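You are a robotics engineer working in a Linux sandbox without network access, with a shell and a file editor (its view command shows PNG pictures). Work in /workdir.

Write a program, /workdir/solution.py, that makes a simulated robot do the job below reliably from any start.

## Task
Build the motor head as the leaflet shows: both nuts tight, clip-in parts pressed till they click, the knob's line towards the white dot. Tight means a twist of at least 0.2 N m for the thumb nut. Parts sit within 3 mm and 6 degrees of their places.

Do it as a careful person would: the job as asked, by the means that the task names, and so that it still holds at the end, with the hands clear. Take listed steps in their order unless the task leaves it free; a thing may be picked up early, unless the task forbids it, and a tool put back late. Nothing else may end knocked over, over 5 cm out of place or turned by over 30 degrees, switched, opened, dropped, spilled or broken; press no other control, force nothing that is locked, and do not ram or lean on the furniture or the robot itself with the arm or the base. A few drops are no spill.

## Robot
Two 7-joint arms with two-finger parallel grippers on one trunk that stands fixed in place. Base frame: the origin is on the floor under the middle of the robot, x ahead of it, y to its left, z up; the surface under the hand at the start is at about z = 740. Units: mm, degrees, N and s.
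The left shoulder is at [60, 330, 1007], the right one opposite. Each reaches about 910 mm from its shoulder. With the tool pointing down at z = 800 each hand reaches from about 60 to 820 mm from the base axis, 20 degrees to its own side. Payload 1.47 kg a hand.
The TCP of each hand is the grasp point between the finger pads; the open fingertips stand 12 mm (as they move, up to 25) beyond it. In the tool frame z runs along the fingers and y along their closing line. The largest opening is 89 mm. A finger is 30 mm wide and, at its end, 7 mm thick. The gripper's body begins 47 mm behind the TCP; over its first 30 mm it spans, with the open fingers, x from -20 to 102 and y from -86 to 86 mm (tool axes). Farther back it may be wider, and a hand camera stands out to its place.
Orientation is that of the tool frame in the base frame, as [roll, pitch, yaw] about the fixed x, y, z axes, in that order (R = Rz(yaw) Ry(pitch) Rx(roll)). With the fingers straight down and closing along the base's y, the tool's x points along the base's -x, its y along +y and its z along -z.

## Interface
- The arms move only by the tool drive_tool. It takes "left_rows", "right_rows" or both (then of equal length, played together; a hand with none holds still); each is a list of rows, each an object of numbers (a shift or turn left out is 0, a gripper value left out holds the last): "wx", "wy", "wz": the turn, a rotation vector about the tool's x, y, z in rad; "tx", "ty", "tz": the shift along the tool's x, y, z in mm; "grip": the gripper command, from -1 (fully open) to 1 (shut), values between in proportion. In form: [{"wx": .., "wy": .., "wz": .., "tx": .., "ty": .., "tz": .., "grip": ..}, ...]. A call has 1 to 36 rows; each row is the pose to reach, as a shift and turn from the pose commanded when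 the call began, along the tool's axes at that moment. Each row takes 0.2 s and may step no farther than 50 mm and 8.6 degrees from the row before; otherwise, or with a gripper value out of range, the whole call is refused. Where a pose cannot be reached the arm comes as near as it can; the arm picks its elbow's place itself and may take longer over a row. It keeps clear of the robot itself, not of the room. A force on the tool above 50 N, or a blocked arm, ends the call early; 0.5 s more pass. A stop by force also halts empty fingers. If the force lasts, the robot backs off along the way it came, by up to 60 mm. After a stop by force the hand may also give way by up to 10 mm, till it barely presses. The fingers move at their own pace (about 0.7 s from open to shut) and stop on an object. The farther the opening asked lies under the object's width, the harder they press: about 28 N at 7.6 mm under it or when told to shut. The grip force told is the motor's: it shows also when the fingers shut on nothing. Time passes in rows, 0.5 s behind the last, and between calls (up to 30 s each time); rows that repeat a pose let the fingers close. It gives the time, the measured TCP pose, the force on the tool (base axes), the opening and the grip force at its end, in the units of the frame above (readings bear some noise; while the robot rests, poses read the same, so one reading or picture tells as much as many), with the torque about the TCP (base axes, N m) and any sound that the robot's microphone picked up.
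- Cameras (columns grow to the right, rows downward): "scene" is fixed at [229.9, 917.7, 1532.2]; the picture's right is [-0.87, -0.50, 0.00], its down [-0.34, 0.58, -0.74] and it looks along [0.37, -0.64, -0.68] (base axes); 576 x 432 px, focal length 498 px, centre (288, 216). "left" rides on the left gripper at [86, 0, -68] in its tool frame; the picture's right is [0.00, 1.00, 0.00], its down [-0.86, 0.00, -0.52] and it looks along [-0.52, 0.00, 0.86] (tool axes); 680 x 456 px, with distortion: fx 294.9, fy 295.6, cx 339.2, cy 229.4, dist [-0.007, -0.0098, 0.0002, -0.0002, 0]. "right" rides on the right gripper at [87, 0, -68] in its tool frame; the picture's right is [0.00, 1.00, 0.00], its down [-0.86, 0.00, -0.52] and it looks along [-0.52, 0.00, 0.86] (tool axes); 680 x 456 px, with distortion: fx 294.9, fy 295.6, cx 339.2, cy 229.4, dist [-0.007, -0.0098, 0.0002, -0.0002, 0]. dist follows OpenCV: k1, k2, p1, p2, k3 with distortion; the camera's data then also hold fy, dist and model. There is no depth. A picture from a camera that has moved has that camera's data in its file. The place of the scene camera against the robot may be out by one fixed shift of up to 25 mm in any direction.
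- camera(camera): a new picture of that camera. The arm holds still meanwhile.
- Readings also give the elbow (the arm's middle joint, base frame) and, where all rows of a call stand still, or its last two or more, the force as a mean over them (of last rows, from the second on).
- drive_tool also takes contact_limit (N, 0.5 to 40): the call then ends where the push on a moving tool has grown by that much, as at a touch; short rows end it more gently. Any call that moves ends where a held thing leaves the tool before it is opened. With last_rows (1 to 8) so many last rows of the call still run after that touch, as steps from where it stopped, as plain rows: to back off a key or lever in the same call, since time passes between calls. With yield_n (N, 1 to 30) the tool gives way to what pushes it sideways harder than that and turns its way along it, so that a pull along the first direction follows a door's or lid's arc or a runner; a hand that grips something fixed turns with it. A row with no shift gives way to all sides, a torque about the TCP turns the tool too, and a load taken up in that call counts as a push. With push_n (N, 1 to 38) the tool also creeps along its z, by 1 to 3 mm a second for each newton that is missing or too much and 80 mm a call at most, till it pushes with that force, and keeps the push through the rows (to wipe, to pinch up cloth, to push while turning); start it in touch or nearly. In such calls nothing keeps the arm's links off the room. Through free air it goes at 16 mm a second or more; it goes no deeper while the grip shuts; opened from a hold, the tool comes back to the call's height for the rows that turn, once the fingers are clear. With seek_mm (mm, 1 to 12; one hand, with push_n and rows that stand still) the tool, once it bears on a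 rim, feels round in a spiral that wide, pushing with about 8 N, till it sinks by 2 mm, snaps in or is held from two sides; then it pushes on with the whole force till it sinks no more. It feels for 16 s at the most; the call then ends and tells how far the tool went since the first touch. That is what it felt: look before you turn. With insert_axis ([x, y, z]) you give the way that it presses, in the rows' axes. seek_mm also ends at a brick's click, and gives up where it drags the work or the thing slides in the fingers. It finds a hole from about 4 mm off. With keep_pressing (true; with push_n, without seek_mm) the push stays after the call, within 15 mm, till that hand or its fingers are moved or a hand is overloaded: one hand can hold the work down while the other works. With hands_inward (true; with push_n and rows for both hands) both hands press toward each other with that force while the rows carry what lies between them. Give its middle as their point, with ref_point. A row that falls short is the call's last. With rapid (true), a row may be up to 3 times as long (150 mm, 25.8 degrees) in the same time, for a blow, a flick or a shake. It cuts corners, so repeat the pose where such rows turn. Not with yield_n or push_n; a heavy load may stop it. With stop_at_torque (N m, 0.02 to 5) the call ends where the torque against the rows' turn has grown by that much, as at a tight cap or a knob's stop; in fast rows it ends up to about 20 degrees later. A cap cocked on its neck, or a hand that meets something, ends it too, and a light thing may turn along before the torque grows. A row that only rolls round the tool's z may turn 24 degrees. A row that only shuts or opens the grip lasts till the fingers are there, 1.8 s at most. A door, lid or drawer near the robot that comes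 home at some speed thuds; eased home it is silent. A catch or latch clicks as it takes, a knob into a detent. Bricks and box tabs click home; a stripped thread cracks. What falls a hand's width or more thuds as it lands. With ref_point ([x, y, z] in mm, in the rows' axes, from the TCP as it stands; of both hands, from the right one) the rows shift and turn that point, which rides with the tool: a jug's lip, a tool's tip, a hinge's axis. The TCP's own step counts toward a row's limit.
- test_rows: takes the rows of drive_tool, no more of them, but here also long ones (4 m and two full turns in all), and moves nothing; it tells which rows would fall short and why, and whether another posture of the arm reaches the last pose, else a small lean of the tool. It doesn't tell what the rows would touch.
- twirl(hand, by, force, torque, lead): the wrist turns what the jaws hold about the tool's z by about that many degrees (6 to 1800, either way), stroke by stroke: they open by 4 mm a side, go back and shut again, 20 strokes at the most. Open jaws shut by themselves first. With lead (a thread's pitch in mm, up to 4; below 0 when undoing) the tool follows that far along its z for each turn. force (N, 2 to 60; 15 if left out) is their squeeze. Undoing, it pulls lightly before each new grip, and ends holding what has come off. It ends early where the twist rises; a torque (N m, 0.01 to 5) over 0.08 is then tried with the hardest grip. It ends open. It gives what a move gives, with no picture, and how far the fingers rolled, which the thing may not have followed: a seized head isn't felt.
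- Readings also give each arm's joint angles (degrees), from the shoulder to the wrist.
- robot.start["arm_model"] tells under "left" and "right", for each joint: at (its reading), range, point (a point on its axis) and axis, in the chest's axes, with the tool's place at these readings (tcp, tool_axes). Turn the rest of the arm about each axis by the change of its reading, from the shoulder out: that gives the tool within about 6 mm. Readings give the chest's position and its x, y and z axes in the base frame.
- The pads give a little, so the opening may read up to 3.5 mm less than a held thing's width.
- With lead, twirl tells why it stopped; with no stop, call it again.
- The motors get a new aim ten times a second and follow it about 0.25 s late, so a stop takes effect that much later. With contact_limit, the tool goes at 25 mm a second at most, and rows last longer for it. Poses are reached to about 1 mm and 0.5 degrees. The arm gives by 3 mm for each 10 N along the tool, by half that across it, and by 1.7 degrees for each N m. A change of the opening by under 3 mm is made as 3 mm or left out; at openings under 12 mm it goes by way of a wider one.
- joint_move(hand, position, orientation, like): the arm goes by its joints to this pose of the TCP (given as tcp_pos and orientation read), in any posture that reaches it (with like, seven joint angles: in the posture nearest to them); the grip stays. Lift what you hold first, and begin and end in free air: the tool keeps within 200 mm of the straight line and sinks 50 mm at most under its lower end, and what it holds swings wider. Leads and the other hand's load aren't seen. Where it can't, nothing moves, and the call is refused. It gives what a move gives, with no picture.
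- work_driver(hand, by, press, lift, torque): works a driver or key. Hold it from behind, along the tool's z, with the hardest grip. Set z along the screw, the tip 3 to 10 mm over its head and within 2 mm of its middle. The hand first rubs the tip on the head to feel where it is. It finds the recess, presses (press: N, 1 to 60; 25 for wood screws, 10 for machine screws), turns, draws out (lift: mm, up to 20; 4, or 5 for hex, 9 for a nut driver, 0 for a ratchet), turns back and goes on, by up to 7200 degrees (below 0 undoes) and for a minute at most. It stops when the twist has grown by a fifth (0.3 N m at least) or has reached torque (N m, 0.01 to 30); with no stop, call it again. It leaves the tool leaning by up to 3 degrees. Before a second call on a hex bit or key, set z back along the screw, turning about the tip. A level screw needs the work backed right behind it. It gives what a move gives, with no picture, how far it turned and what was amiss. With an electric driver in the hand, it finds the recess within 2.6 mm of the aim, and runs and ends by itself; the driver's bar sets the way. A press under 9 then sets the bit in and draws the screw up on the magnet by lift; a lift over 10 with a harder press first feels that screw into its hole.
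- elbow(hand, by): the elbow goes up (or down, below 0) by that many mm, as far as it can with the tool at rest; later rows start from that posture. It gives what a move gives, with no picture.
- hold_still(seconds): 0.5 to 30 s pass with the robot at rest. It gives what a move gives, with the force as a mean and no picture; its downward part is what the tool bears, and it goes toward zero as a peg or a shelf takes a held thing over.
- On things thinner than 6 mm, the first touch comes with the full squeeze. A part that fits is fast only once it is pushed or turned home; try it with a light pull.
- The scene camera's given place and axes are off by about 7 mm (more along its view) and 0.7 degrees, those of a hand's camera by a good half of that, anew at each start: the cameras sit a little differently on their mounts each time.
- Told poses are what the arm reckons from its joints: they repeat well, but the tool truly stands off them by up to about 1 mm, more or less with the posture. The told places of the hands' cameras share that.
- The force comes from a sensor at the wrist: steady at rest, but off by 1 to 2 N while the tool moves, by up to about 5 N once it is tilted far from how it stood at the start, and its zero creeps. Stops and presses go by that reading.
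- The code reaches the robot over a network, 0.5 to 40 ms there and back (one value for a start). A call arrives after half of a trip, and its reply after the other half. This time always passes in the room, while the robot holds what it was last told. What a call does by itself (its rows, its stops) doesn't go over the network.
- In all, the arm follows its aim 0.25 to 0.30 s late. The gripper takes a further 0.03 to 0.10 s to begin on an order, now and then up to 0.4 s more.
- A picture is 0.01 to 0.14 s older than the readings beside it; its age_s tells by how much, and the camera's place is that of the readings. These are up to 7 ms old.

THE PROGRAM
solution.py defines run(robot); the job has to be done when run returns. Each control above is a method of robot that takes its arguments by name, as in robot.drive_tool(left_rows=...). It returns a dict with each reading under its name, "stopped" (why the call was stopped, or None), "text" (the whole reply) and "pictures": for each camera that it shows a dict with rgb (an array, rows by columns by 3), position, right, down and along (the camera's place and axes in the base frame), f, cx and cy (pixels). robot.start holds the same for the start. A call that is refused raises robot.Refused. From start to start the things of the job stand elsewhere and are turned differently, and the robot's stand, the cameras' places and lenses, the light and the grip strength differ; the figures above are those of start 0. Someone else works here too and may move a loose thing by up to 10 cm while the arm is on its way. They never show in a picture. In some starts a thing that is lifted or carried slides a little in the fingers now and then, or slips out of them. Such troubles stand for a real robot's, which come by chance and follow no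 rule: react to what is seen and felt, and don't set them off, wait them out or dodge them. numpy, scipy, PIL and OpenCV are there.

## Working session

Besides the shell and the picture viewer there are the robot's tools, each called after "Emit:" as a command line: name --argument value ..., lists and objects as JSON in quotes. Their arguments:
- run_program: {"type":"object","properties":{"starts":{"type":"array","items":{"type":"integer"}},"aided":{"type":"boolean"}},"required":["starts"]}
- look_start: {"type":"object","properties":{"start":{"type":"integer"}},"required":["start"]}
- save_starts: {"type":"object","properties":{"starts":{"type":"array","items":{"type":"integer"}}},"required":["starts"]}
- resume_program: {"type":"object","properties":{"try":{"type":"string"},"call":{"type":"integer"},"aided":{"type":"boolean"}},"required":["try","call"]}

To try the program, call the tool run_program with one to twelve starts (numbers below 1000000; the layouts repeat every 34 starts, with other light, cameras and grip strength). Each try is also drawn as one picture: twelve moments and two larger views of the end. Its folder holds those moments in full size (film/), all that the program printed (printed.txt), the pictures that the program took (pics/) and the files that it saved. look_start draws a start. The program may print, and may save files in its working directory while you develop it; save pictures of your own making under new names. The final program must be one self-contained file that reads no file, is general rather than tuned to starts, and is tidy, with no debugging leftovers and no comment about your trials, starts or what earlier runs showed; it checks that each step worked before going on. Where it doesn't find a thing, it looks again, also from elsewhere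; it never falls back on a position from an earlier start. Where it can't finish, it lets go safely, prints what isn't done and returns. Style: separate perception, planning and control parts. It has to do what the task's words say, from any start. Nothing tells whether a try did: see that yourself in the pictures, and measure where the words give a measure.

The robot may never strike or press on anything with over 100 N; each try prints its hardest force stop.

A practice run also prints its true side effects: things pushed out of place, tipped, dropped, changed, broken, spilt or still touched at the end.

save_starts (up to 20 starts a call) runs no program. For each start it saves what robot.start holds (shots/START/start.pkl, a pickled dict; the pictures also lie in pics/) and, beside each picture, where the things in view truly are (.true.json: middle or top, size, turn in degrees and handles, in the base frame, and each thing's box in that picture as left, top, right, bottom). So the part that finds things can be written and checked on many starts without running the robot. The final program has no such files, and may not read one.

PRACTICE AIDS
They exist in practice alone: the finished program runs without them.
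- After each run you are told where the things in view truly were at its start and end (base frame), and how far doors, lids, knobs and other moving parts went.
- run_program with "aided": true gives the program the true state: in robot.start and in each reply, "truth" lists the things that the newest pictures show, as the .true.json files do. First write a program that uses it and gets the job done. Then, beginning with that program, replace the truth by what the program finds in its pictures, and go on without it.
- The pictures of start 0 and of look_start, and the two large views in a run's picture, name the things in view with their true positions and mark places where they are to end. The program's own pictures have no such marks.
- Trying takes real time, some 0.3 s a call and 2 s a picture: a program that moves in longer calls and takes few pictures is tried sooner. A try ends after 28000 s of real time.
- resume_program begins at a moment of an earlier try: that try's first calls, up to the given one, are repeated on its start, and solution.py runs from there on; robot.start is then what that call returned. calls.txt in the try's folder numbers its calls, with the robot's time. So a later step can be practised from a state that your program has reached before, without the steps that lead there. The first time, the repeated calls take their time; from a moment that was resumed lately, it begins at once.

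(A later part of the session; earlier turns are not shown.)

View /workdir/v/a.png

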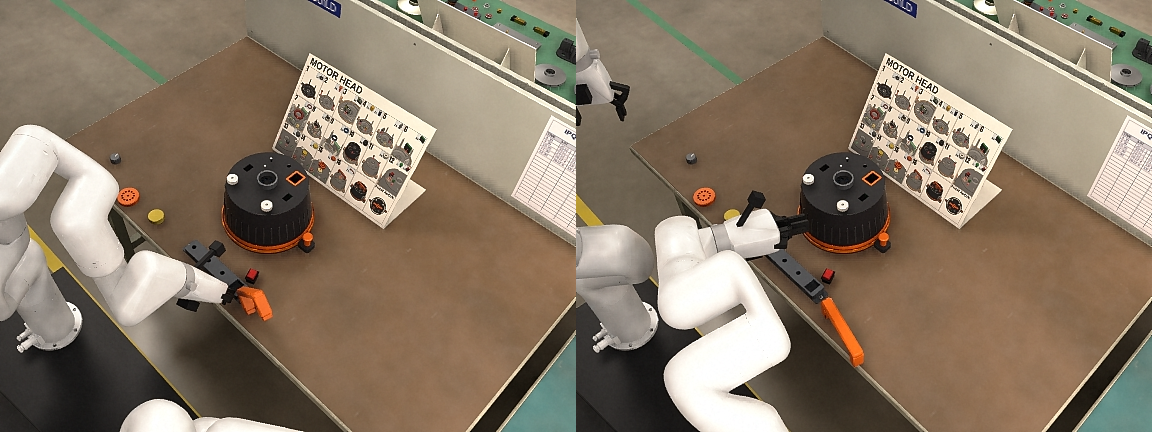

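```bash
cd /workdir && ./py sm.py 030_start45 | cut -c1-300; ./py sm.py 030_start44 | cut -c1-220;  ./py sm.py 030_start55 2 3 4 10 16| cut -c1-420; cat t_plan.py
```

```text
== 030_start45
0 post Tl20>60* 11.0 10.9 11.3 12.2 11.1 sh3.1 low1.4 f2.5 (snap) f1.2 TRUE [-144. 0. 2.5] yaw -150.0 tilt 0.0 
1 post Tl20>60* 1.2 low1.0 f2.7 (snap) f1.1 TRUE [144. -0. 2.5] yaw -60.0 tilt 0.0 
2 board Tl15>15 Tl60>30* 8.5 10.1 1.6 low1.4 f2.4 (snap) f1.2 TRUE [ -0. -86. 8.] yaw 0.0 tilt 0.0 
3 capacitor Tl15>75* 9.1 low4.6 f6.0 (snap) f1.3 TRUE [-62. -62. 8.] yaw -164.0 tilt 1.0 
4 relay Tl15>15* 8.6 sh4.4 low4.3 f5.7 (snap) f1.4 TRUE [ 62. -62. 8.] yaw 90.0 tilt 1.0 
5 silencer Tr30>30* 16.1 16.1 17.0 -0.4 low-0.4 f-0.5 TRUE [-86. -1. 8.] yaw -180.0 tilt 0.0 
6 silencer Tr0>0* -0.3 low-0.3 f-0.7 TRUE [86. -0. 8.] yaw -180.0 tilt 0.0 
7 filter Tr30>30 Tl0>0* 16.3 18.3 13.9 low10.8 f11.2 f1.2 TRUE [ 0. 86. 8.] yaw -180.0 tilt 1.0 
8 gasket Tr0>0* -0.2 low-0.2 lies0.8/0.0 TRUE [ 0. 0. 10.] yaw -5.0 tilt 3.0 
9 motor Tr15>15* 2.2 low0.5 f1.6 TRUE [ 0. 0. 17.8] yaw 0.0 tilt 0.0 
10 mount Tr15>15* -0.8 low-0.8 f-0.0 <motor mount isn't where it was> Tr15>15* 0.3 low0.3 f1.7 lies0.2/0.0 TRUE [ 0. 0. 116.5] yaw -94.0 tilt 0.0 
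11 cover Tl0>0* 18.3 17.9 17.3 17.4 17.6 18.0 17.6 17.4 17.4 17.6 17.5 17.3 17.4 17.4 17.3 17.2 17.4 17.6 17.2 17.2 17.5 17.4 <cover didn't go into its place> Tl0>0* 18.7 18.6 18.8 18.5 18.6 18.9 19.0 18.8 18.8 18.8 18.9 18.9 18.8 18.9 18.3 18.9 18.9 19.0 18.9 18.8 18.9 19.0 <cover didn't go into it
== 030_start44
0 post Tl18>10 Tl35>45* 9.3 low8.6 f2.0 (snap) f1.0 TRUE [-144.1 0. 2.5] yaw -16.0 tilt 0.0 
1 post Tl10>10 Tl20>60* 0.0 low0.0 f2.0 (snap) f0.8 TRUE [144.1 1. 2.5] yaw -30.0 tilt 0.0 
2 board Tl0>0 Tl60>30* 2.1 low1.9 f2.1 (snap) f1.0 TRUE [ -0. -86.1 8. ] yaw 0.0 tilt 0.0 
3 capacitor Tl15>75* 8.9 low4.9 f5.3 (snap) f1.2 TRUE [-62.2 -61.9 8. ] yaw -165.0 tilt 1.0 
4 relay Tl0>0 Tr60>30* 7.9 sh1.4 low0.4 f0.7 f0.7 f0.9 <relay is upside down> Tl30>60 Tl30>60* 5.2 low4.7 f7.2 (snap) f1.4 TRUE [ 61.9 -62.2 8. ] yaw 1.0 tilt 1.0 
5 silencer Tl30>30* 15.7 -0.7 low-0.7 f0.5 TRUE [-85.1 -0. 8. ] yaw 0.0 tilt 0.0 
6 silencer Tl15>15* -0.3 low-0.3 f0.9 TRUE [86.1 -0. 8. ] yaw -180.0 tilt 0.0 
7 filter Tl0>0* 16.8 17.9 17.9 16.2 9.9 low1.7 f2.4 f0.8 TRUE [ 0. 87.1 8. ] yaw -180.0 tilt 0.0 
8 gasket Tr45>45 Tl0>0* 0.0 low0.0 lies1.9/0.0 TRUE [ 1.1 2. 12. ] yaw 105.0 tilt 0.0 
9 motor Tl15>15* 4.3 low3.8 f1.1 TRUE [-0. -1. 17.8] yaw 1.0 tilt 0.0 
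10 mount Tl15>15* 11.2 12.0 11.9 -1.0 low-1.0 f1.5 lies0.1/0.0 TRUE [ -0. -1. 116.5] yaw -33.0 tilt 0.0 
11 cover Tl15>15* 4.2 low4.1 lies0.8/0.3 TRUE [ 1.1 2. 12.8] yaw 0.0 tilt 2.0 
12 nut Tl0>0* <cover isn't where it was> Tl0>0* <cover isn't where it was> Tl0>0* 6.3 low6.3 f0.8 TRUE [-60.9 61.2 140. ] yaw -180.0 tilt 0.0 
13 nut Tl0>0* 6.1 low6.0 f0.8 TRUE [ 61.2 61.9 140. ] yaw -77.0 tilt 0.0 
14 lens Tl0>90* <cover isn't where it was> Tl0>90* 2.5 low2.5 f2.4 (snap) f1.4 TRUE [ -0.5 -78.2 128.8] yaw -45.0 tilt 0.0 
15 rocker Tl0>0* 12.6 12.9 13.4 12.2 12.9 sh8.5 low-0.5 f2.8 (snap) f1.6 TRUE [-42.3 -60.2 125.5] yaw -180.0 tilt 0.0 
16 knob Tl0>0* 1.2 low1.1 f2.2 (snap) f1.0 lies0.3/1.1 TRUE [ 44. -58.2 140.1] yaw 1.0 tilt 0.0 
17 pad Tl0>0* 8.3 low8.3 f0.2 TRUE [ -0.1 -2. 139.5] yaw 105.0 tilt 0.0 
18 cap Tl0>0* 8.4 8.6 2.9 low2.2 f1.1 (snap) f-0.3 TRUE [ -0.1 -1. 146.5] yaw 155.0 tilt 0.0 
19 handle Tl0>0* 7.8 0.2 low0.2 f2.7 (snap) f1.5 TRUE [ -0.1 -1. 132.2] yaw -180.0 tilt 0.0 
== 030_start55
2 board Tr15>15* 8.8 8.7 8.8 10.0 8.7 sh8.7 9.7 9.3 10.1 9.2 10.1 10.1 10.0 9.9 8.9 sh8.9 10.0 8.8 sh8.8 9.8 9.6 9.8 8.4 sh8.4 9.8 9.9 <board didn't go into its place> Tl0>0* 9.1 10.1 8.1 8.3 10.0 9.3 8.5 sh1.5 low1.5 f1.9 (snap) f0.7 TRUE [ 1. -86. 8.] yaw 1.0 tilt 0.0 
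3 capacitor Tr0>0 Tl15>75* 9.6 low15.3 f7.7 f7.6 f7.7 <capacitor isn't seated> Tl41>15 Tl15>75* 0.3 low0.3 <capacitor is upside down> Tl60>30* 9.6 low5.2 f5.9 (snap) f0.8 TRUE [-62.1 -60.9 8. ] yaw -166.0 tilt 0.0 
4 relay Tr60>30* 9.0 10.3 9.2 sh5.1 low5.1 f5.5 (snap) f0.7 TRUE [ 60.9 -62.1 8. ] yaw -1.0 tilt 1.0 
10 mount Tr15>15* <mount has slid in the fingers> Tl0>0* 11.7 10.9 0.4 low0.4 f1.4 lies0.6/0.0 TRUE [ 0. 0. 117.5] yaw -46.0 tilt 0.0 
16 knob Tl0>0* 9.5 10.1 1.1 low0.9 f2.0 (snap) f0.7 lies0.2/1.2 TRUE [ 43. -57.8 140.1] yaw -1.0 tilt 0.0 
from dev import *
def show(tr):
    put=tr.place@inverse(tr.part.pose)@tr.take
    return '%s(%d>%d w%d%s%s)'%(tr.hand[0],180-lean(tr.take)+.5,180-lean(put)+.5,tr.grip.width,' RACK' if tr.base and tr.base.kind is RACK else '',' PINCH' if tr.grip.patch is None else '')
def simulate(st,only=None):
    W=load(st,False);out=[];deck=W.of(DECK)[0];t0=time.time();dragged=np.zeros(3)
    for k in range(8):
        m=next_chore(W,deck,dragged)
        if m is None: break
        if isinstance(m,Drag): out.append('DRAG %s'%m.way[:2].round());dragged+=m.way;W.place(deck,shift(*m.way)@deck.pose)
        else: out.append('ASIDE %s %s'%(m.part.kind.name,show(m)));m.part.pose=m.place
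    for kind,base,seat in STEPS:
        b=W.of(base)[0];parts=[t for t in W.loose() if t.kind is kind];s='';t=time.time();part=parts[0];n=0
        for k in range(7 if not only or kind.name in only else 0):
            tr=next_move(W,parts,b,seat);n+=1
            if tr is None: s+=' FAIL';n=9;break
            s+=' '+(tr.part.kind.name if tr.part.kind is not kind else '')+show(tr)
            tr.part.pose=tr.place
            if tr.base is b: part=tr.part;break
        else: s+=' LOOP' if s else ''
        if n>2 or 'RACK' in s or 'PINCH' in s or (only and s): out.append('%s%s %.0fs'%(kind.name.split()[-1],s,time.time()-t))
        part.pose=b.pose@seat;W.seats[part]=seat
        if kind.push and not only:
            rel=relief_without(W,part);q=posture_for('left',parking_pose('left'),rel)
            if all(pressing_pose(h,moved(part.pose,(*kind.push_point,kind.shape.high[2])),kind.push_opening,rel,q) is None for h in ('left',)): out.append('NOPRESS '+kind.name)
    print(st,'%.0fs'%(time.time()-t0),'; '.join(out),flush=True)
only=[a for a in sys.argv[1:] if not a.isdigit()]
for st in sys.argv[1:]:
    if st.isdigit(): simulate(int(st),only)
```

```bash
cd /workdir && wc -l src/* && cat src/10_geometry* src/40_planning*
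```

```text
   289 src/10_geometry.py
   304 src/20_catalogue.py
   714 src/30_perception.py
   674 src/40_planning.py
   248 src/50_control.py
   435 src/60_job.py
  2664 total
"""Builds the motor head of the leaflet with a two-armed robot.

Parts of this file: geometry, the catalogue of parts, perception, planning, control and the job.
Lengths are in mm, angles in degrees, forces in N; a pose is a 4 x 4 matrix.
"""
import collections
import copy
import functools
import itertools
import re
from dataclasses import dataclass, field, replace

import cv2
import numpy as np
from scipy import ndimage
from scipy.spatial.transform import Rotation

# ======================================================================================
# Geometry
# ======================================================================================

X, Y, Z = np.eye(3)


def pose(rotation=np.eye(3), position=(0, 0, 0)):
    matrix = np.eye(4)
    matrix[:3, :3], matrix[:3, 3] = rotation, position
    return matrix


def shift(x=0.0, y=0.0, z=0.0):
    return pose(position=(x, y, z))


def turn(axis, degrees):
    return pose(cv2.Rodrigues(np.radians(degrees) * np.asarray(axis, float))[0])


def inverse(matrix):
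    return np.linalg.inv(matrix)


def moved(matrix, points):
    return np.asarray(points) @ matrix[:3, :3].T + matrix[:3, 3]


def unit(vectors):
    return vectors / np.maximum(np.linalg.norm(vectors, axis=-1, keepdims=True), 1e-9)


def dot(a, b):
    return np.einsum("...i,...i->...", a, b)


def rotation_vector(matrix):
    return Rotation.from_matrix(matrix[:3, :3]).as_rotvec()


def angle_between(a, b):
    cosine = (np.trace(a[:3, :3].T @ b[:3, :3]) - 1) / 2
    return float(np.degrees(np.arccos(np.clip(cosine, -1, 1))))


def distance(a, b):
    return float(np.linalg.norm(a[:3, 3] - b[:3, 3]))


def apart(a, b):
    """How far two points are apart, seen from above."""
    return float(np.linalg.norm(a[:2] - b[:2]))


def lean(matrix):
    """Angle between the pose's z axis and the vertical."""
    return float(np.degrees(np.arccos(np.clip(matrix[2, 2], -1, 1))))


def heading(vector):
    return float(np.degrees(np.arctan2(vector[1], vector[0])))


def roll_pitch_yaw(matrix):
    yaw = heading(matrix[:3, 0])
    rest = turn(Z, -yaw) @ matrix
    return [heading((rest[1, 1], -rest[1, 2])), heading((rest[0, 0], -rest[2, 0])), yaw]


def between(a, b, share):
    """The pose a given share of the way from a to b."""
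    spin = cv2.Rodrigues(rotation_vector(inverse(a) @ b) * share)[0]
    return pose(a[:3, :3] @ spin, a[:3, 3] + share * (b[:3, 3] - a[:3, 3]))


def twisted(matrix, twist, centre):
    """Poses after small shifts and turns (rad) about centres, all in the outer frame."""
    change = np.tile(np.eye(4), twist.shape[:-1] + (1, 1))
    spin = Rotation.from_rotvec(twist[..., 3:].reshape(-1, 3)).as_matrix().reshape(twist.shape[:-1] + (3, 3))
    change[..., :3, :3], change[..., :3, 3] = spin, centre + twist[..., :3] - dot(spin, centre[..., None, :])
    return change @ matrix


class Solid:
    """An upright box or cylinder, which may be hollow. One of no height is a mark on a face."""

    def __init__(self, size, z, colour, at=(0, 0), hole=None, bevel=0.0, edges=True):
        self.round = np.isscalar(size)
        self.half = np.append(np.broadcast_to(size, 2), z[1] - z[0]) / 2
        self.centre = np.array([at[0], at[1], (z[0] + z[1]) / 2], float)
        self.hole = None if hole is None else np.broadcast_to(hole, 2) / 2
        self.colour, self.bevel, self.edges = colour, bevel, edges
        self.flat = z[1] == z[0]

    def _across(self, local, half):
        """Signed distance from an outline of this solid's kind, seen along z."""
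        if self.round:
            return np.hypot(local[..., 0], local[..., 1]) - half[0]
        a, b = np.abs(local[..., 0]) - half[0], np.abs(local[..., 1]) - half[1]
        return np.hypot(np.maximum(a, 0), np.maximum(b, 0)) + np.minimum(np.maximum(a, b), 0)

    def clearance(self, points):
        local = points - self.centre
        side = self._across(local, self.half)
        if self.hole is not None:
            side = np.maximum(side, -self._across(local, self.hole))
        end = np.abs(local[..., 2]) - self.half[2]
        return np.hypot(np.maximum(side, 0), np.maximum(end, 0)) + np.minimum(np.maximum(side, end), 0)

    def _span(self, start, ray, half):
        """Where rays enter and leave the endless prism over an outline."""
        if self.round:
            a = ray[:, 0] ** 2 + ray[:, 1] ** 2 + 1e-12
            b = (start[..., 0] * ray[:, 0] + start[..., 1] * ray[:, 1]) / a
            square = b * b - (start[..., 0] ** 2 + start[..., 1] ** 2 - half[0] ** 2) / a
            root = np.sqrt(np.maximum(square, 0))
            return -b - root, -b + root
        middle, reach = -start[..., :2] / ray[:, :2], half[:2] / np.abs(ray[:, :2])
        return (middle - reach).max(1), (middle + reach).min(1)

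    def hit(self, start, ray):
        """How far rays go till they meet this solid (inf where they miss it)."""
        start = start - self.centre
        near, far = self._span(start, ray, self.half)
        middle, reach = -start[..., 2] / ray[:, 2], max(self.half[2], 0.02) / np.abs(ray[:, 2])
        near = np.maximum(np.maximum(near, middle - reach), 0)
        far = np.minimum(far, middle + reach)
        if self.hole is not None:
            into, out = self._span(start, ray, self.hole)
            near = np.where((into <= near) & (near < out), out, near)
        return np.where(near < far, near, np.inf)

    def _outline(self, half, spacing):
        """Points along an outline, with their outward normals."""
        if self.round:
            count = max(12, int(2 * np.pi * half[0] / spacing))
            angles = (np.arange(count) + 0.5) * 2 * np.pi / count
            normals = np.stack([np.cos(angles), np.sin(angles), 0 * angles], 1)
            return normals * half[0], normals
        points, normals = [], []
        for normal, along, out, length in ((X, Y, half[0], half[1]), (Y, X, half[1], half[0])):
            for sign, step in itertools.product((1, -1), spread(length, spacing)):
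                points.append(sign * out * normal + step * along)
                normals.append(sign * normal)
        return np.array(points), np.array(normals)

    def edge_samples(self, spacing):
        """Rows of (point on the edge's core, the normals of its two faces, rounding radius)."""
        rows = []

        def add(points, first, second, radius):
            points, first, second = np.broadcast_arrays(points + self.centre, first, second)
            rows.append(np.c_[points, first, second, np.full(len(points), radius)])

        core = self.half - self.bevel
        points, normals = self._outline(core, spacing)
        for up in (1,) if self.flat else (1, -1):
            add(points + up * core[2] * Z, up * Z, normals, self.bevel)
            if self.hole is not None:
                inner, outward = self._outline(self.hole, spacing)
                add(inner + up * self.half[2] * Z, up * Z, -outward, 0.0)
        if not self.round and self.half[2] > 2:
            heights = spread(core[2], spacing)[:, None] * Z
            for a, b in itertools.product((1, -1), repeat=2):
                add(heights + core * (a, b, 0), a * X, b * Y, self.bevel)
        return np.vstack(rows)

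    def surface_samples(self, spacing):
        """Points spread over the faces, and their normals."""
        points, normals = [], []
        outlines = [(self.half, 1)] + ([(self.hole, -1)] if self.hole is not None else [])
        for half, sign in [] if self.flat else outlines:
            ring, outward = self._outline(half, spacing)
            for height in spread(self.half[2], spacing):
                points.append(ring + height * Z)
                normals.append(sign * outward)
        face = np.array([(x, y, 0) for x in spread(self.half[0], spacing) for y in spread(self.half[1], spacing)])
        if self.hole is not None:
            face = np.vstack([face[self._across(face, self.hole) > 0.5],
                              self._outline((self.hole + self.half[:2]) / 2, 2 * spacing)[0]])
        face = face[self._across(face, self.half) < 0]
        for up in (1,) if self.flat else (1, -1):
            points.append(face + up * self.half[2] * Z)
            normals.append(np.tile(up * Z, (len(face), 1)))
        return np.vstack(points) + self.centre, np.vstack(normals)

    def hull_points(self):
        """Corners of the solid's convex hull."""
        if self.round:
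            angles = np.arange(24) * np.pi / 12
            ring = np.stack([np.cos(angles), np.sin(angles), 0 * angles], 1) * self.half[0]
        else:
            ring = np.array([(1, 1, 0), (1, -1, 0), (-1, -1, 0), (-1, 1, 0)]) * self.half
        return np.vstack([ring + self.half[2] * Z, ring - self.half[2] * Z]) + self.centre


def spread(half, spacing):
    """Evenly spread values between -half and half."""
    count = max(1, int(round(2 * half / spacing)))
    return (np.arange(count) + 0.5) * 2 * half / count - half


class Shape:
    """A rigid union of solids, with points sampled on its edges and faces."""

    def __init__(self, solids, spacing=3.0):
        self.solids = solids
        self.bulk = [s for s in solids if not s.flat]
        self.hull = np.vstack([s.hull_points() for s in solids])
        self.low, self.high = self.hull.min(0), self.hull.max(0)
        self.centre = (self.low + self.high) / 2
        self.radius = float(np.linalg.norm(self.hull - self.centre, axis=1).max())
        edges, faces = [], []
        for index, solid in enumerate(solids):
            others = [s for s in self.bulk if s is not solid]
            if solid.edges:
                rows = solid.edge_samples(spacing)
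                first, second = rows[:, 3:6], rows[:, 6:9]
                corner = rows[:, :3] + rows[:, 9:] * (first + second)
                bare = self._outside(others, corner + 0.3 * (first - second))
                if not solid.flat:
                    bare &= self._outside(others, corner + 0.3 * (second - first))
                edges.append(np.c_[rows, np.full(len(rows), index)][bare])
            points, normals = solid.surface_samples(spacing)
            marks = [s for s in solids[index + 1:] if s.flat]
            bare = self._outside(others, points + 0.2 * normals) & self._outside(marks, points, 0.05)
            faces.append(np.c_[points, normals, np.full(len(points), index)][bare])
        self.edges = np.vstack(edges) if edges else np.zeros((0, 11))
        faces = np.vstack(faces)
        self.points, self.normals, self.owner = faces[:, :3], faces[:, 3:6], faces[:, 6].astype(int)
        self.spacing = spacing

    @staticmethod
    def _outside(solids, points, margin=0.0):
        free = np.ones(len(points), bool)
        for solid in solids:
            free &= solid.clearance(points) > margin
        return free

    def clearance(self, points):
        return np.min([solid.clearance(points) for solid in self.bulk], 0)

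    def hit(self, start, ray):
        ray = np.where(np.abs(ray) < 1e-9, 1e-9, ray)
        return np.min([solid.hit(start, ray) for solid in self.bulk], 0)

    def contours(self, eye):
        """The edges that face an eye: points, tangents, probes just off the solid, solid indices, outline flags."""
        core, first, second = self.edges[:, :3], self.edges[:, 3:6], self.edges[:, 6:9]
        radius, owner = self.edges[:, 9:10], self.edges[:, 10].astype(int)
        sight, tangent, middle = unit(eye - core), np.cross(first, second), unit(first + second)
        mark = np.array([s.flat for s in self.solids])[owner]
        front, other = dot(first, sight) > 0, dot(second, sight) > 0
        outline = (front != other) & ~mark
        grazing = unit(np.cross(tangent, sight))
        grazing *= np.sign(dot(grazing, middle))[:, None]
        normal = np.where(outline[:, None], grazing, middle)
        keep = (front | (other & ~mark)) & (np.abs(dot(tangent, sight)) < 0.95)
        probe = core + radius * (first + second) + 0.3 * middle
        parts = [[a[keep] for a in (core + radius * normal, tangent, probe, owner, outline)]]
        for index, solid in enumerate(self.solids):
            towards = (eye - solid.centre) * (1, 1, 0)
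            span = np.linalg.norm(towards)
            if solid.round and solid.edges and solid.half[2] > 1.5 and span > 1.2 * solid.half[0]:
                heights = spread(solid.half[2] - solid.bevel, self.spacing)[:, None] * Z
                for sign in (1, -1):
                    side = turn(Z, sign * np.degrees(np.arccos(solid.half[0] / span)))[:3, :3] @ towards / span
                    line = solid.centre + heights + side * solid.half[0]
                    parts.append([line, np.tile(Z, (len(line), 1)), line + 0.3 * side,
                                  np.full(len(line), index), np.ones(len(line), bool)])
        return [np.concatenate(column) for column in zip(*parts)]


# ======================================================================================
# Planning
# ======================================================================================

# ---- The arms ----

HANDS = ("left", "right")
SIDE = {"left": -1, "right": 1}
SHOULDER = {hand: np.array([60.0, -330.0 * SIDE[hand], 1007.0]) for hand in HANDS}
UPPER_ARM, FOREARM, WRIST_TO_TCP = np.array([52.5, 0, 293]), np.array([-77.5, 0, 342.5]), np.array([-76, 0, 246.8])
JOINT_RANGE = np.array([(-175, 175), (-116, 118), (-175, 175), (23, 181), (-175, 175), (-95, 178), (-175, 175)], float)
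HALF_TURN = np.diag([-1.0, -1.0, 1.0])
ARM_RADIUS = 58


def nearest_hand(point):
    return min(HANDS, key=lambda hand: np.linalg.norm(point - SHOULDER[hand]))


def spins(axis, radians):
    """Rotation matrices about the y or the z axis."""
    i, j, k = {"y": (2, 0, 1), "z": (0, 1, 2)}[axis]
    matrices = np.zeros(np.shape(radians) + (3, 3))
    matrices[..., i, i] = matrices[..., j, j] = np.cos(radians)
    matrices[..., j, i], matrices[..., i, j], matrices[..., k, k] = np.sin(radians), -np.sin(radians), 1
    return matrices


def joint_signs(hand):
    return np.where(np.arange(7) % 2, 1, SIDE[hand])


def forward(hand, joints):
    """The tool's poses, the elbows and the wrists for rows of joint angles."""
    q = np.moveaxis(np.radians(joints * joint_signs(hand)), -1, 0)
    axes = spins("z", q[0]) @ spins("y", q[1]) @ spins("z", q[2])
    elbows, axes = SHOULDER[hand] + axes @ UPPER_ARM, axes @ spins("y", q[3])
    wrists, axes = elbows + axes @ FOREARM, axes @ spins("z", q[4]) @ spins("y", q[5])
    tools = np.tile(np.eye(4), axes.shape[:-2] + (1, 1))
    tools[..., :3, :3], tools[..., :3, 3] = axes @ spins("z", q[6]) @ HALF_TURN, wrists + axes @ WRIST_TO_TCP
    return tools, elbows, wrists


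def postures(hand, tools, step):
    """The ways to reach each pose, for steps of the last joint: whose pose it is, joint angles, elbow and wrist."""
< truncated lines 345-698 >
...hift(*spot[:2]) @ turn(Z, angle) @ kind.resting(rest)
            yield Site(kind, place, relief, penalty=0 if standing else 2)


def plan_transfer(world, part, base, seat, left_out=()):
    """The first move of the cheapest chain of moves that brings a part to its seat; None if there is none."""
    kind, relief = part.kind, relief_without(world, part, *left_out)
    start, goal = Site(kind, part.pose, relief), Site(kind, base.pose @ seat, relief, base)
    if not (np.isfinite(start.costs).any() and np.isfinite(goal.costs).any()):
        return None
    total, best = link_costs(start, goal).min(), goal
    if total < 2.2 * STOP_COST:
        return link(part, start, goal)
    sites = [Site(kind, rack.pose @ nest, relief, rack, STOP_COST) for rack, nest in world.berths(kind, NESTS)
             if lodged(world, kind, rack.pose @ nest) is None]
    for spot in free_spots(kind, relief, world.table, part.centre, 6):
        sites += stops(kind, spot, relief)
        onward = [link_costs(site, goal).min() for site in sites]
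        hopeful = [(sites[k], onward[k]) for k in np.argsort(onward)[:8]]
        for site, direct in zip(sites, onward):
            first = link_costs(start, site).min() + STOP_COST
            if first < total:
                rest = min([direct] + [link_costs(site, other).min() + STOP_COST + last for other, last in hopeful])
                if first + rest < total:
                    best, total = site, first + rest
        if total < 4 * STOP_COST:
            break
    trace("plan", kind.name, total)
    return link(part, start, best) if np.isfinite(total) else None


def plan_set_down(world, transfer, grasp, keep_off=()):
    """A roomy place off the deck for a part in a grasp: in a usual way if that can be, else as it was taken; or None.

    Where the fingertips reach the table first, the part is let go a little above it."""
    part, kind, relief = transfer.part, transfer.part.kind, relief_without(world, transfer.part)
    spots = free_spots(kind, relief, world.table, part.centre, 10, [*keep_off, *((d.centre, 190) for d in world.of(DECK))])
    usual = [kind.resting(rest) @ symmetry for rest in kind.rests for symmetry in kind.symmetries(24)]
    as_taken = [kind.resting(pose((transfer.take @ inverse(grasp))[:3, :3]))]
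    for (ways, fall), spot in itertools.product(((usual, 0), (usual, 6), (as_taken, 0), (as_taken, 12)), spots):
        tools = [shift(*spot[:2], fall) @ turn(Z, angle) @ way @ grasp
                 for way in ways if handy(way @ grasp) for angle in range(0, 360, 30)]
        tool = easiest(transfer.hand, tools, transfer.grip.openings, relief) if tools else None
        if tool is not None:
            return shift(z=-fall) @ tool @ inverse(grasp)
    return None


def plan_aside(world, part, keep_off=()):
    """A move that puts a part down at a roomy place; None if there is none."""
    transfer = plan_grasp(world, part)
    place = transfer and plan_set_down(world, transfer, inverse(part.pose) @ transfer.take, keep_off)
    return None if place is None else replace(transfer, place=place, base=None)


def blockers(world, part, base, seat):
    """Loose things without which a part could be brought to its seat."""
    ends = np.array([part.centre, (base.pose @ seat)[:3, 3]])
    others = [thing for thing in world.loose() if thing is not part]
    near = sorted(others, key=lambda thing: clearance(ends, [thing], 300).min() - thing.centre[2])[:6]
    for count in range(1, len(near) + 1):
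        needed = near[:count]
        if plan_transfer(world, part, base, seat, needed):
            for thing in near[:count - 1]:
                fewer = [other for other in needed if other is not thing]
                needed = fewer if plan_transfer(world, part, base, seat, fewer) else needed
            return needed
    return []


def next_move(world, parts, base, seat):
    """The next move towards having one of some parts in a seat: of that part, or of what is in its way.

    A part that stands askew on something goes by way of the table."""
    parts = sorted(parts, key=lambda part: distance(part.pose, base.pose @ seat))
    righting = (plan_aside(world, part) for part in parts
                if 8 < lean(part.pose) < 60 and part.pose[2, 3] > TABLE_TOP + DECK_FLOOR)
    direct = (plan_transfer(world, part, base, seat) for part in parts)
    clearing = (plan_aside(world, blocker, [(part.centre, 150)])
                for part in parts for blocker in blockers(world, part, base, seat))
    freeing = (plan_aside(world, part, [(part.centre, 40)]) for part in parts)
    return next(filter(None, itertools.chain(righting, direct, clearing, freeing)), None)


# ---- Making ready ----

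VERTICAL_REACH = 690.0  # from the shoulder, with the tool straight down over the cover
LONGEST_DRAG = 42.0     # of the deck, in all
WELL_WALL = Grip(Y, 6, (0, 67.3, 20.5))  # the centre is where the fingertips go


@dataclass(eq=False)
class Drag:
    """A shift of the deck over the table, held by the wall of its well."""
    deck: Thing
    hand: str
    take: np.ndarray
    way: np.ndarray


def finished_build(deck):
    """All parts as they will sit on a deck, in the order of the steps."""
    frames, parts = {DECK: deck.pose}, []
    for kind, base_kind, seat in STEPS:
        frames[kind] = frames[base_kind] @ seat
        parts.append(Thing(kind, frames[kind]))
    return parts


def boxed_in(world, deck):
    """The loose parts that couldn't be taken any more when their turn has come, or only just."""
    loose = world.loose()
    for part in loose:
        if apart(part.centre, deck.centre) < 280 and part.kind.shape.radius < 100:
            nearer = Thing(DECK, shift(*4 * unit((part.centre - deck.centre) * (1, 1, 0))) @ deck.pose)
            earlier = itertools.takewhile(lambda thing: thing.kind is not part.kind, finished_build(nearer))
            if not np.isfinite(Site(part.kind, part.pose, Relief([*world.others(*loose), *earlier], world.table)).costs).any():
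                yield part


def dragging_pose(hand, deck, way, relief):
    """The pose in which the fingers hold the wall of the deck's well, about in line with a way; None if there is none."""
    held = shift(*WELL_WALL.centre) @ turn(X, 180) @ shift(z=-fingertip(WELL_WALL.openings[1]))
    tools = [deck.pose @ turn(Z, angle) @ held @ turn(Z, roll) for angle in range(0, 360, 15) for roll in (0, 180)]
    return easiest(hand, [tool for tool in tools if abs(dot(tool[:3, 1], unit(way))) > 0.7], WELL_WALL.openings[1:], relief)


def plan_drag(world, deck, wanted, dragged):
    """The next move towards shifting the deck about some way: the drag, or a move of what is in its way; or None."""
    hand, relief, options = nearest_hand(deck.centre), relief_without(world), []
    for angle in (0, 15, -15, 30, -30, 45, -45):
        length = min(np.linalg.norm(wanted) / np.cos(np.radians(angle)), LONGEST_DRAG)
        way = turn(Z, angle)[:3, :3] @ unit(wanted) * length
        swept = moved(deck.pose, DECK.shape.points[::3]) + np.linspace(0.2, 1.1, 5)[:, None, None] * way
        hit = [thing for thing in world.others(*world.built()) if clearance(swept, [thing], 5).min() < 3]
        if all(thing in world.loose() for thing in hit) and np.linalg.norm(dragged + way) < LONGEST_DRAG + 1:
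            take = dragging_pose(hand, deck, way, relief)
            options += [(len(hit) + abs(angle) / 25, Drag(deck, hand, take, way), hit)] if take is not None else []
    if not options:
        return None
    _, drag, hit = min(options, key=lambda option: option[0])
    return plan_aside(world, hit[0]) if hit else drag


def next_chore(world, deck, dragged):
    """The next move towards having no part boxed in and all seats within reach; None if there is none to be made."""
    for part in boxed_in(world, deck):
        move = plan_aside(world, part) or plan_drag(world, deck, 18 * unit((deck.centre - part.centre) * (1, 1, 0)), dragged)
        if move:
            return move
    seats = np.array([part.pose[:3, 3] for part in finished_build(deck) if part.kind is not POST])
    farthest = max((SHOULDER[nearest_hand(deck.centre)] - seats) * (1, 1, 0), key=np.linalg.norm)
    excess = np.linalg.norm(farthest) - VERTICAL_REACH
    return plan_drag(world, deck, excess * unit(farthest), dragged) if excess > 5 else None


# ---- Pressing, looking and getting there ----

def easiest(hand, tools, openings, relief, like=None):
    """Of some poses of the tool the most upright one with room around it and little strain; None if none will do."""
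    joints, strains = best_postures(hand, np.array(tools), relief, like=like)
    costs = strains + [(180 - lean(tool)) / 2 for tool in tools] + (0 if like is None else np.abs(joints - like).sum(1) / 60)
    best, least = None, np.inf
    for k in np.argsort(costs):
        if costs[k] >= least:
            break
        tight, roomy = (hand_lift(relief, tools[k][:3, :3], tools[k][:3, 3], openings, m) for m in (TIGHT, ROOMY))
        if tight < 0.5 and costs[k] + 3 * (roomy > 0) < least:
            best, least = tools[k], costs[k] + 3 * (roomy > 0)
    return best


def pressing_pose(hand, point, opening, relief, like):
    """The pose in which the fingertips bear on a point from above; None if there is none."""
    tools = []
    for tilt, angle in itertools.product((0, 15, -15, 30), range(0, 360, 15)):
        edge = shift(15.5 * np.sign(tilt), 0, -fingertip(opening))
        tools.append(shift(*point) @ turn(Z, angle) @ turn(X, 180) @ turn(Y, tilt) @ edge)
    return easiest(hand, tools, (opening,), relief, like)


def release_gap(relief, tool, grip, kind):
    """How far above its seat a part has to be let go for want of room for the hand; None if it wouldn't have entered."""
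    gaps = (hand_lift(relief, tool[:3, :3], tool[:3, 3], grip.openings, margin) + 0.6 * margin for margin in (TIGHT, 1, 0))
    return next((max(gap, 0) for gap in gaps if gap <= kind.entry - 3), None)


def next_offset(kind, misses):
    """Where to feel next for a part's place: near where it was seen, off earlier misses, and towards the deeper ones."""
    spots = ground_grid((-5, -5), (5, 5), 0.25, 0).reshape(-1, 3)
    merit = -dot(spots, spots) / (2 * 1.6 ** 2)
    for offset, height in misses:
        square = ((spots - offset / kind.stride) ** 2).sum(1)
        depth = np.clip(np.median([h for _, h in misses]) - height, -1, 2)
        merit += np.log(1 - 0.97 * np.exp(-square / (2 * 0.75 ** 2))) + 0.7 * depth * np.exp(-square / (2 * 1.5 ** 2))
    return spots[merit.argmax()] * kind.stride


def promising(kind, height, misses):
    """Whether a part that has stopped at a height is likely to have found the mouth of its place."""
    heights = [h for _, h in misses]
    return height < kind.entry - 1.2 or len(heights) > 1 and height < min(min(heights) + 0.3, max(heights) - 0.8)


CAMERA_IN_TOOL = pose(Rotation.from_matrix([[0, -0.857, -0.516], [1, 0, 0], [0, -0.516, 0.857]]).as_matrix(), (86.5, 0, -68))


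def looking_pose(eye, target, bearing):
    """The tool's pose in which its camera looks at a target, with the picture's top towards a bearing."""
    along, top = unit(np.subtract(target, eye, dtype=float)), turn(Z, bearing)[:3, 0]
    down = unit(dot(top, along) * along - top)
    return pose(np.stack([np.cross(down, along), down, along], 1), eye) @ inverse(CAMERA_IN_TOOL)


def viewpoint(hand, point, side, relief, like):
    """A pose at the height of travel whose camera sees a place from about one side; None if there is none."""
    inward, height = unit((SHOULDER[hand] - point) * (1, 1, 0)), relief.level + 125 - point[2]
    pulls, bearings = np.array(list(itertools.product((0, 60, 130, 220, -80), range(0, 360, 30)))).T
    tools = np.array([looking_pose(point + 110 * turn(Z, side)[:3, 0] + pull * inward + height * Z, point, bearing)
                      for pull, bearing in zip(pulls, bearings)])
    joints, strains = best_postures(hand, tools, relief, like=like)
    costs = strains + np.abs(joints - like).sum(1) / 60 + np.abs(pulls) / 12
    for k in np.argsort(costs)[:np.isfinite(costs).sum()]:
        if hand_lift(relief, tools[k][:3, :3], tools[k][:3, 3], (OPEN,), 12) < -10:
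            return tools[k]
    return None


def parking_pose(hand):
    return shift(270, -620 * SIDE[hand], 1080) @ turn(Z, -55 * SIDE[hand]) @ turn(X, 180)


def ladder(hand, tool, opening, load, relief, like=None):
    """Poses from a tool's pose up to the height of travel, as straight up as the arm can go, and the top's posture."""
    rise = max(relief.level - lowest_point(tool, opening, load), 0)
    inward, rungs = unit((SHOULDER[hand] - tool[:3, 3]) * (1, 1, 0)), []
    for height in np.linspace(0, rise, 2 + int(rise / 45)):
        for pull in (0, 8, 16, 30, 50, 80, -20, -50) if height else (0,):
            rung = shift(*(height * Z + pull * inward)) @ tool
            joints = posture_for(hand, rung, relief, like)
            if joints is not None:
                rungs.append(rung)
                like = joints
                break
        else:
            rungs.append(shift(z=height) @ tool)
    return rungs, like


def route(hand, start, goal, opening, load, relief, splits=3):
    """Postures that lead to a goal posture such that the moves by the joints between them stay high and straight."""
    shares = np.linspace(0, 1, 21)[:, None]
    tools, elbows, wrists = forward(hand, start + shares * (goal - start))
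    points = np.vstack([hand_points(opening)[0][::8], hand_points(opening)[1][::4], load])
    swept, places = points @ tools[:, :3, :3].transpose(0, 2, 1) + tools[:, None, :3, 3], tools[:, :3, 3]
    chord = places[0] + shares * (places[-1] - places[0])
    lifts = np.maximum(relief.lift(swept, 20) + 12, forearm_lift(relief, elbows, wrists) + 10)
    lifts = np.maximum(lifts, relief.level - 15 - swept[..., 2].min(1))
    tilts = np.array([180 - lean(tool) for tool in tools])
    good = (lifts.max() <= max(lifts[0], lifts[-1], 0) + 2 and np.linalg.norm(places - chord, axis=1).max() < 130
            and places[:, 2].min() > places[[0, -1], 2].min() - 30 and tilts.max() < tilts[[0, -1]].max() + 12)
    if good or not splits:
        return [goal]
    middle = tools[10].copy()
    if tilts[10] > tilts[[0, -1]].max():
        middle = turn(unit(np.cross(middle[:3, 2], -Z)), tilts[10] - tilts[[0, -1]].mean()) @ middle
    for outward, extra in itertools.product((0.5, 1, 0, -0.5), (8, 40, 80)):
        middle[:3, 3] = chord[10] + outward * (places[10] - chord[10]) * (1, 1, 0)
        middle[2, 3] += extra + max(relief.level - lowest_point(middle, opening, load), 0)
        via = posture_for(hand, middle, relief, (start + goal) / 2) if relief.lift(moved(middle, points), 20) < -20 else None
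        if via is not None and np.abs(via - (start + goal) / 2).max() < 60:
            return [*route(hand, start, via, opening, load, relief, splits - 1),
                    *route(hand, via, goal, opening, load, relief, splits - 1)]
    return [goal]
```

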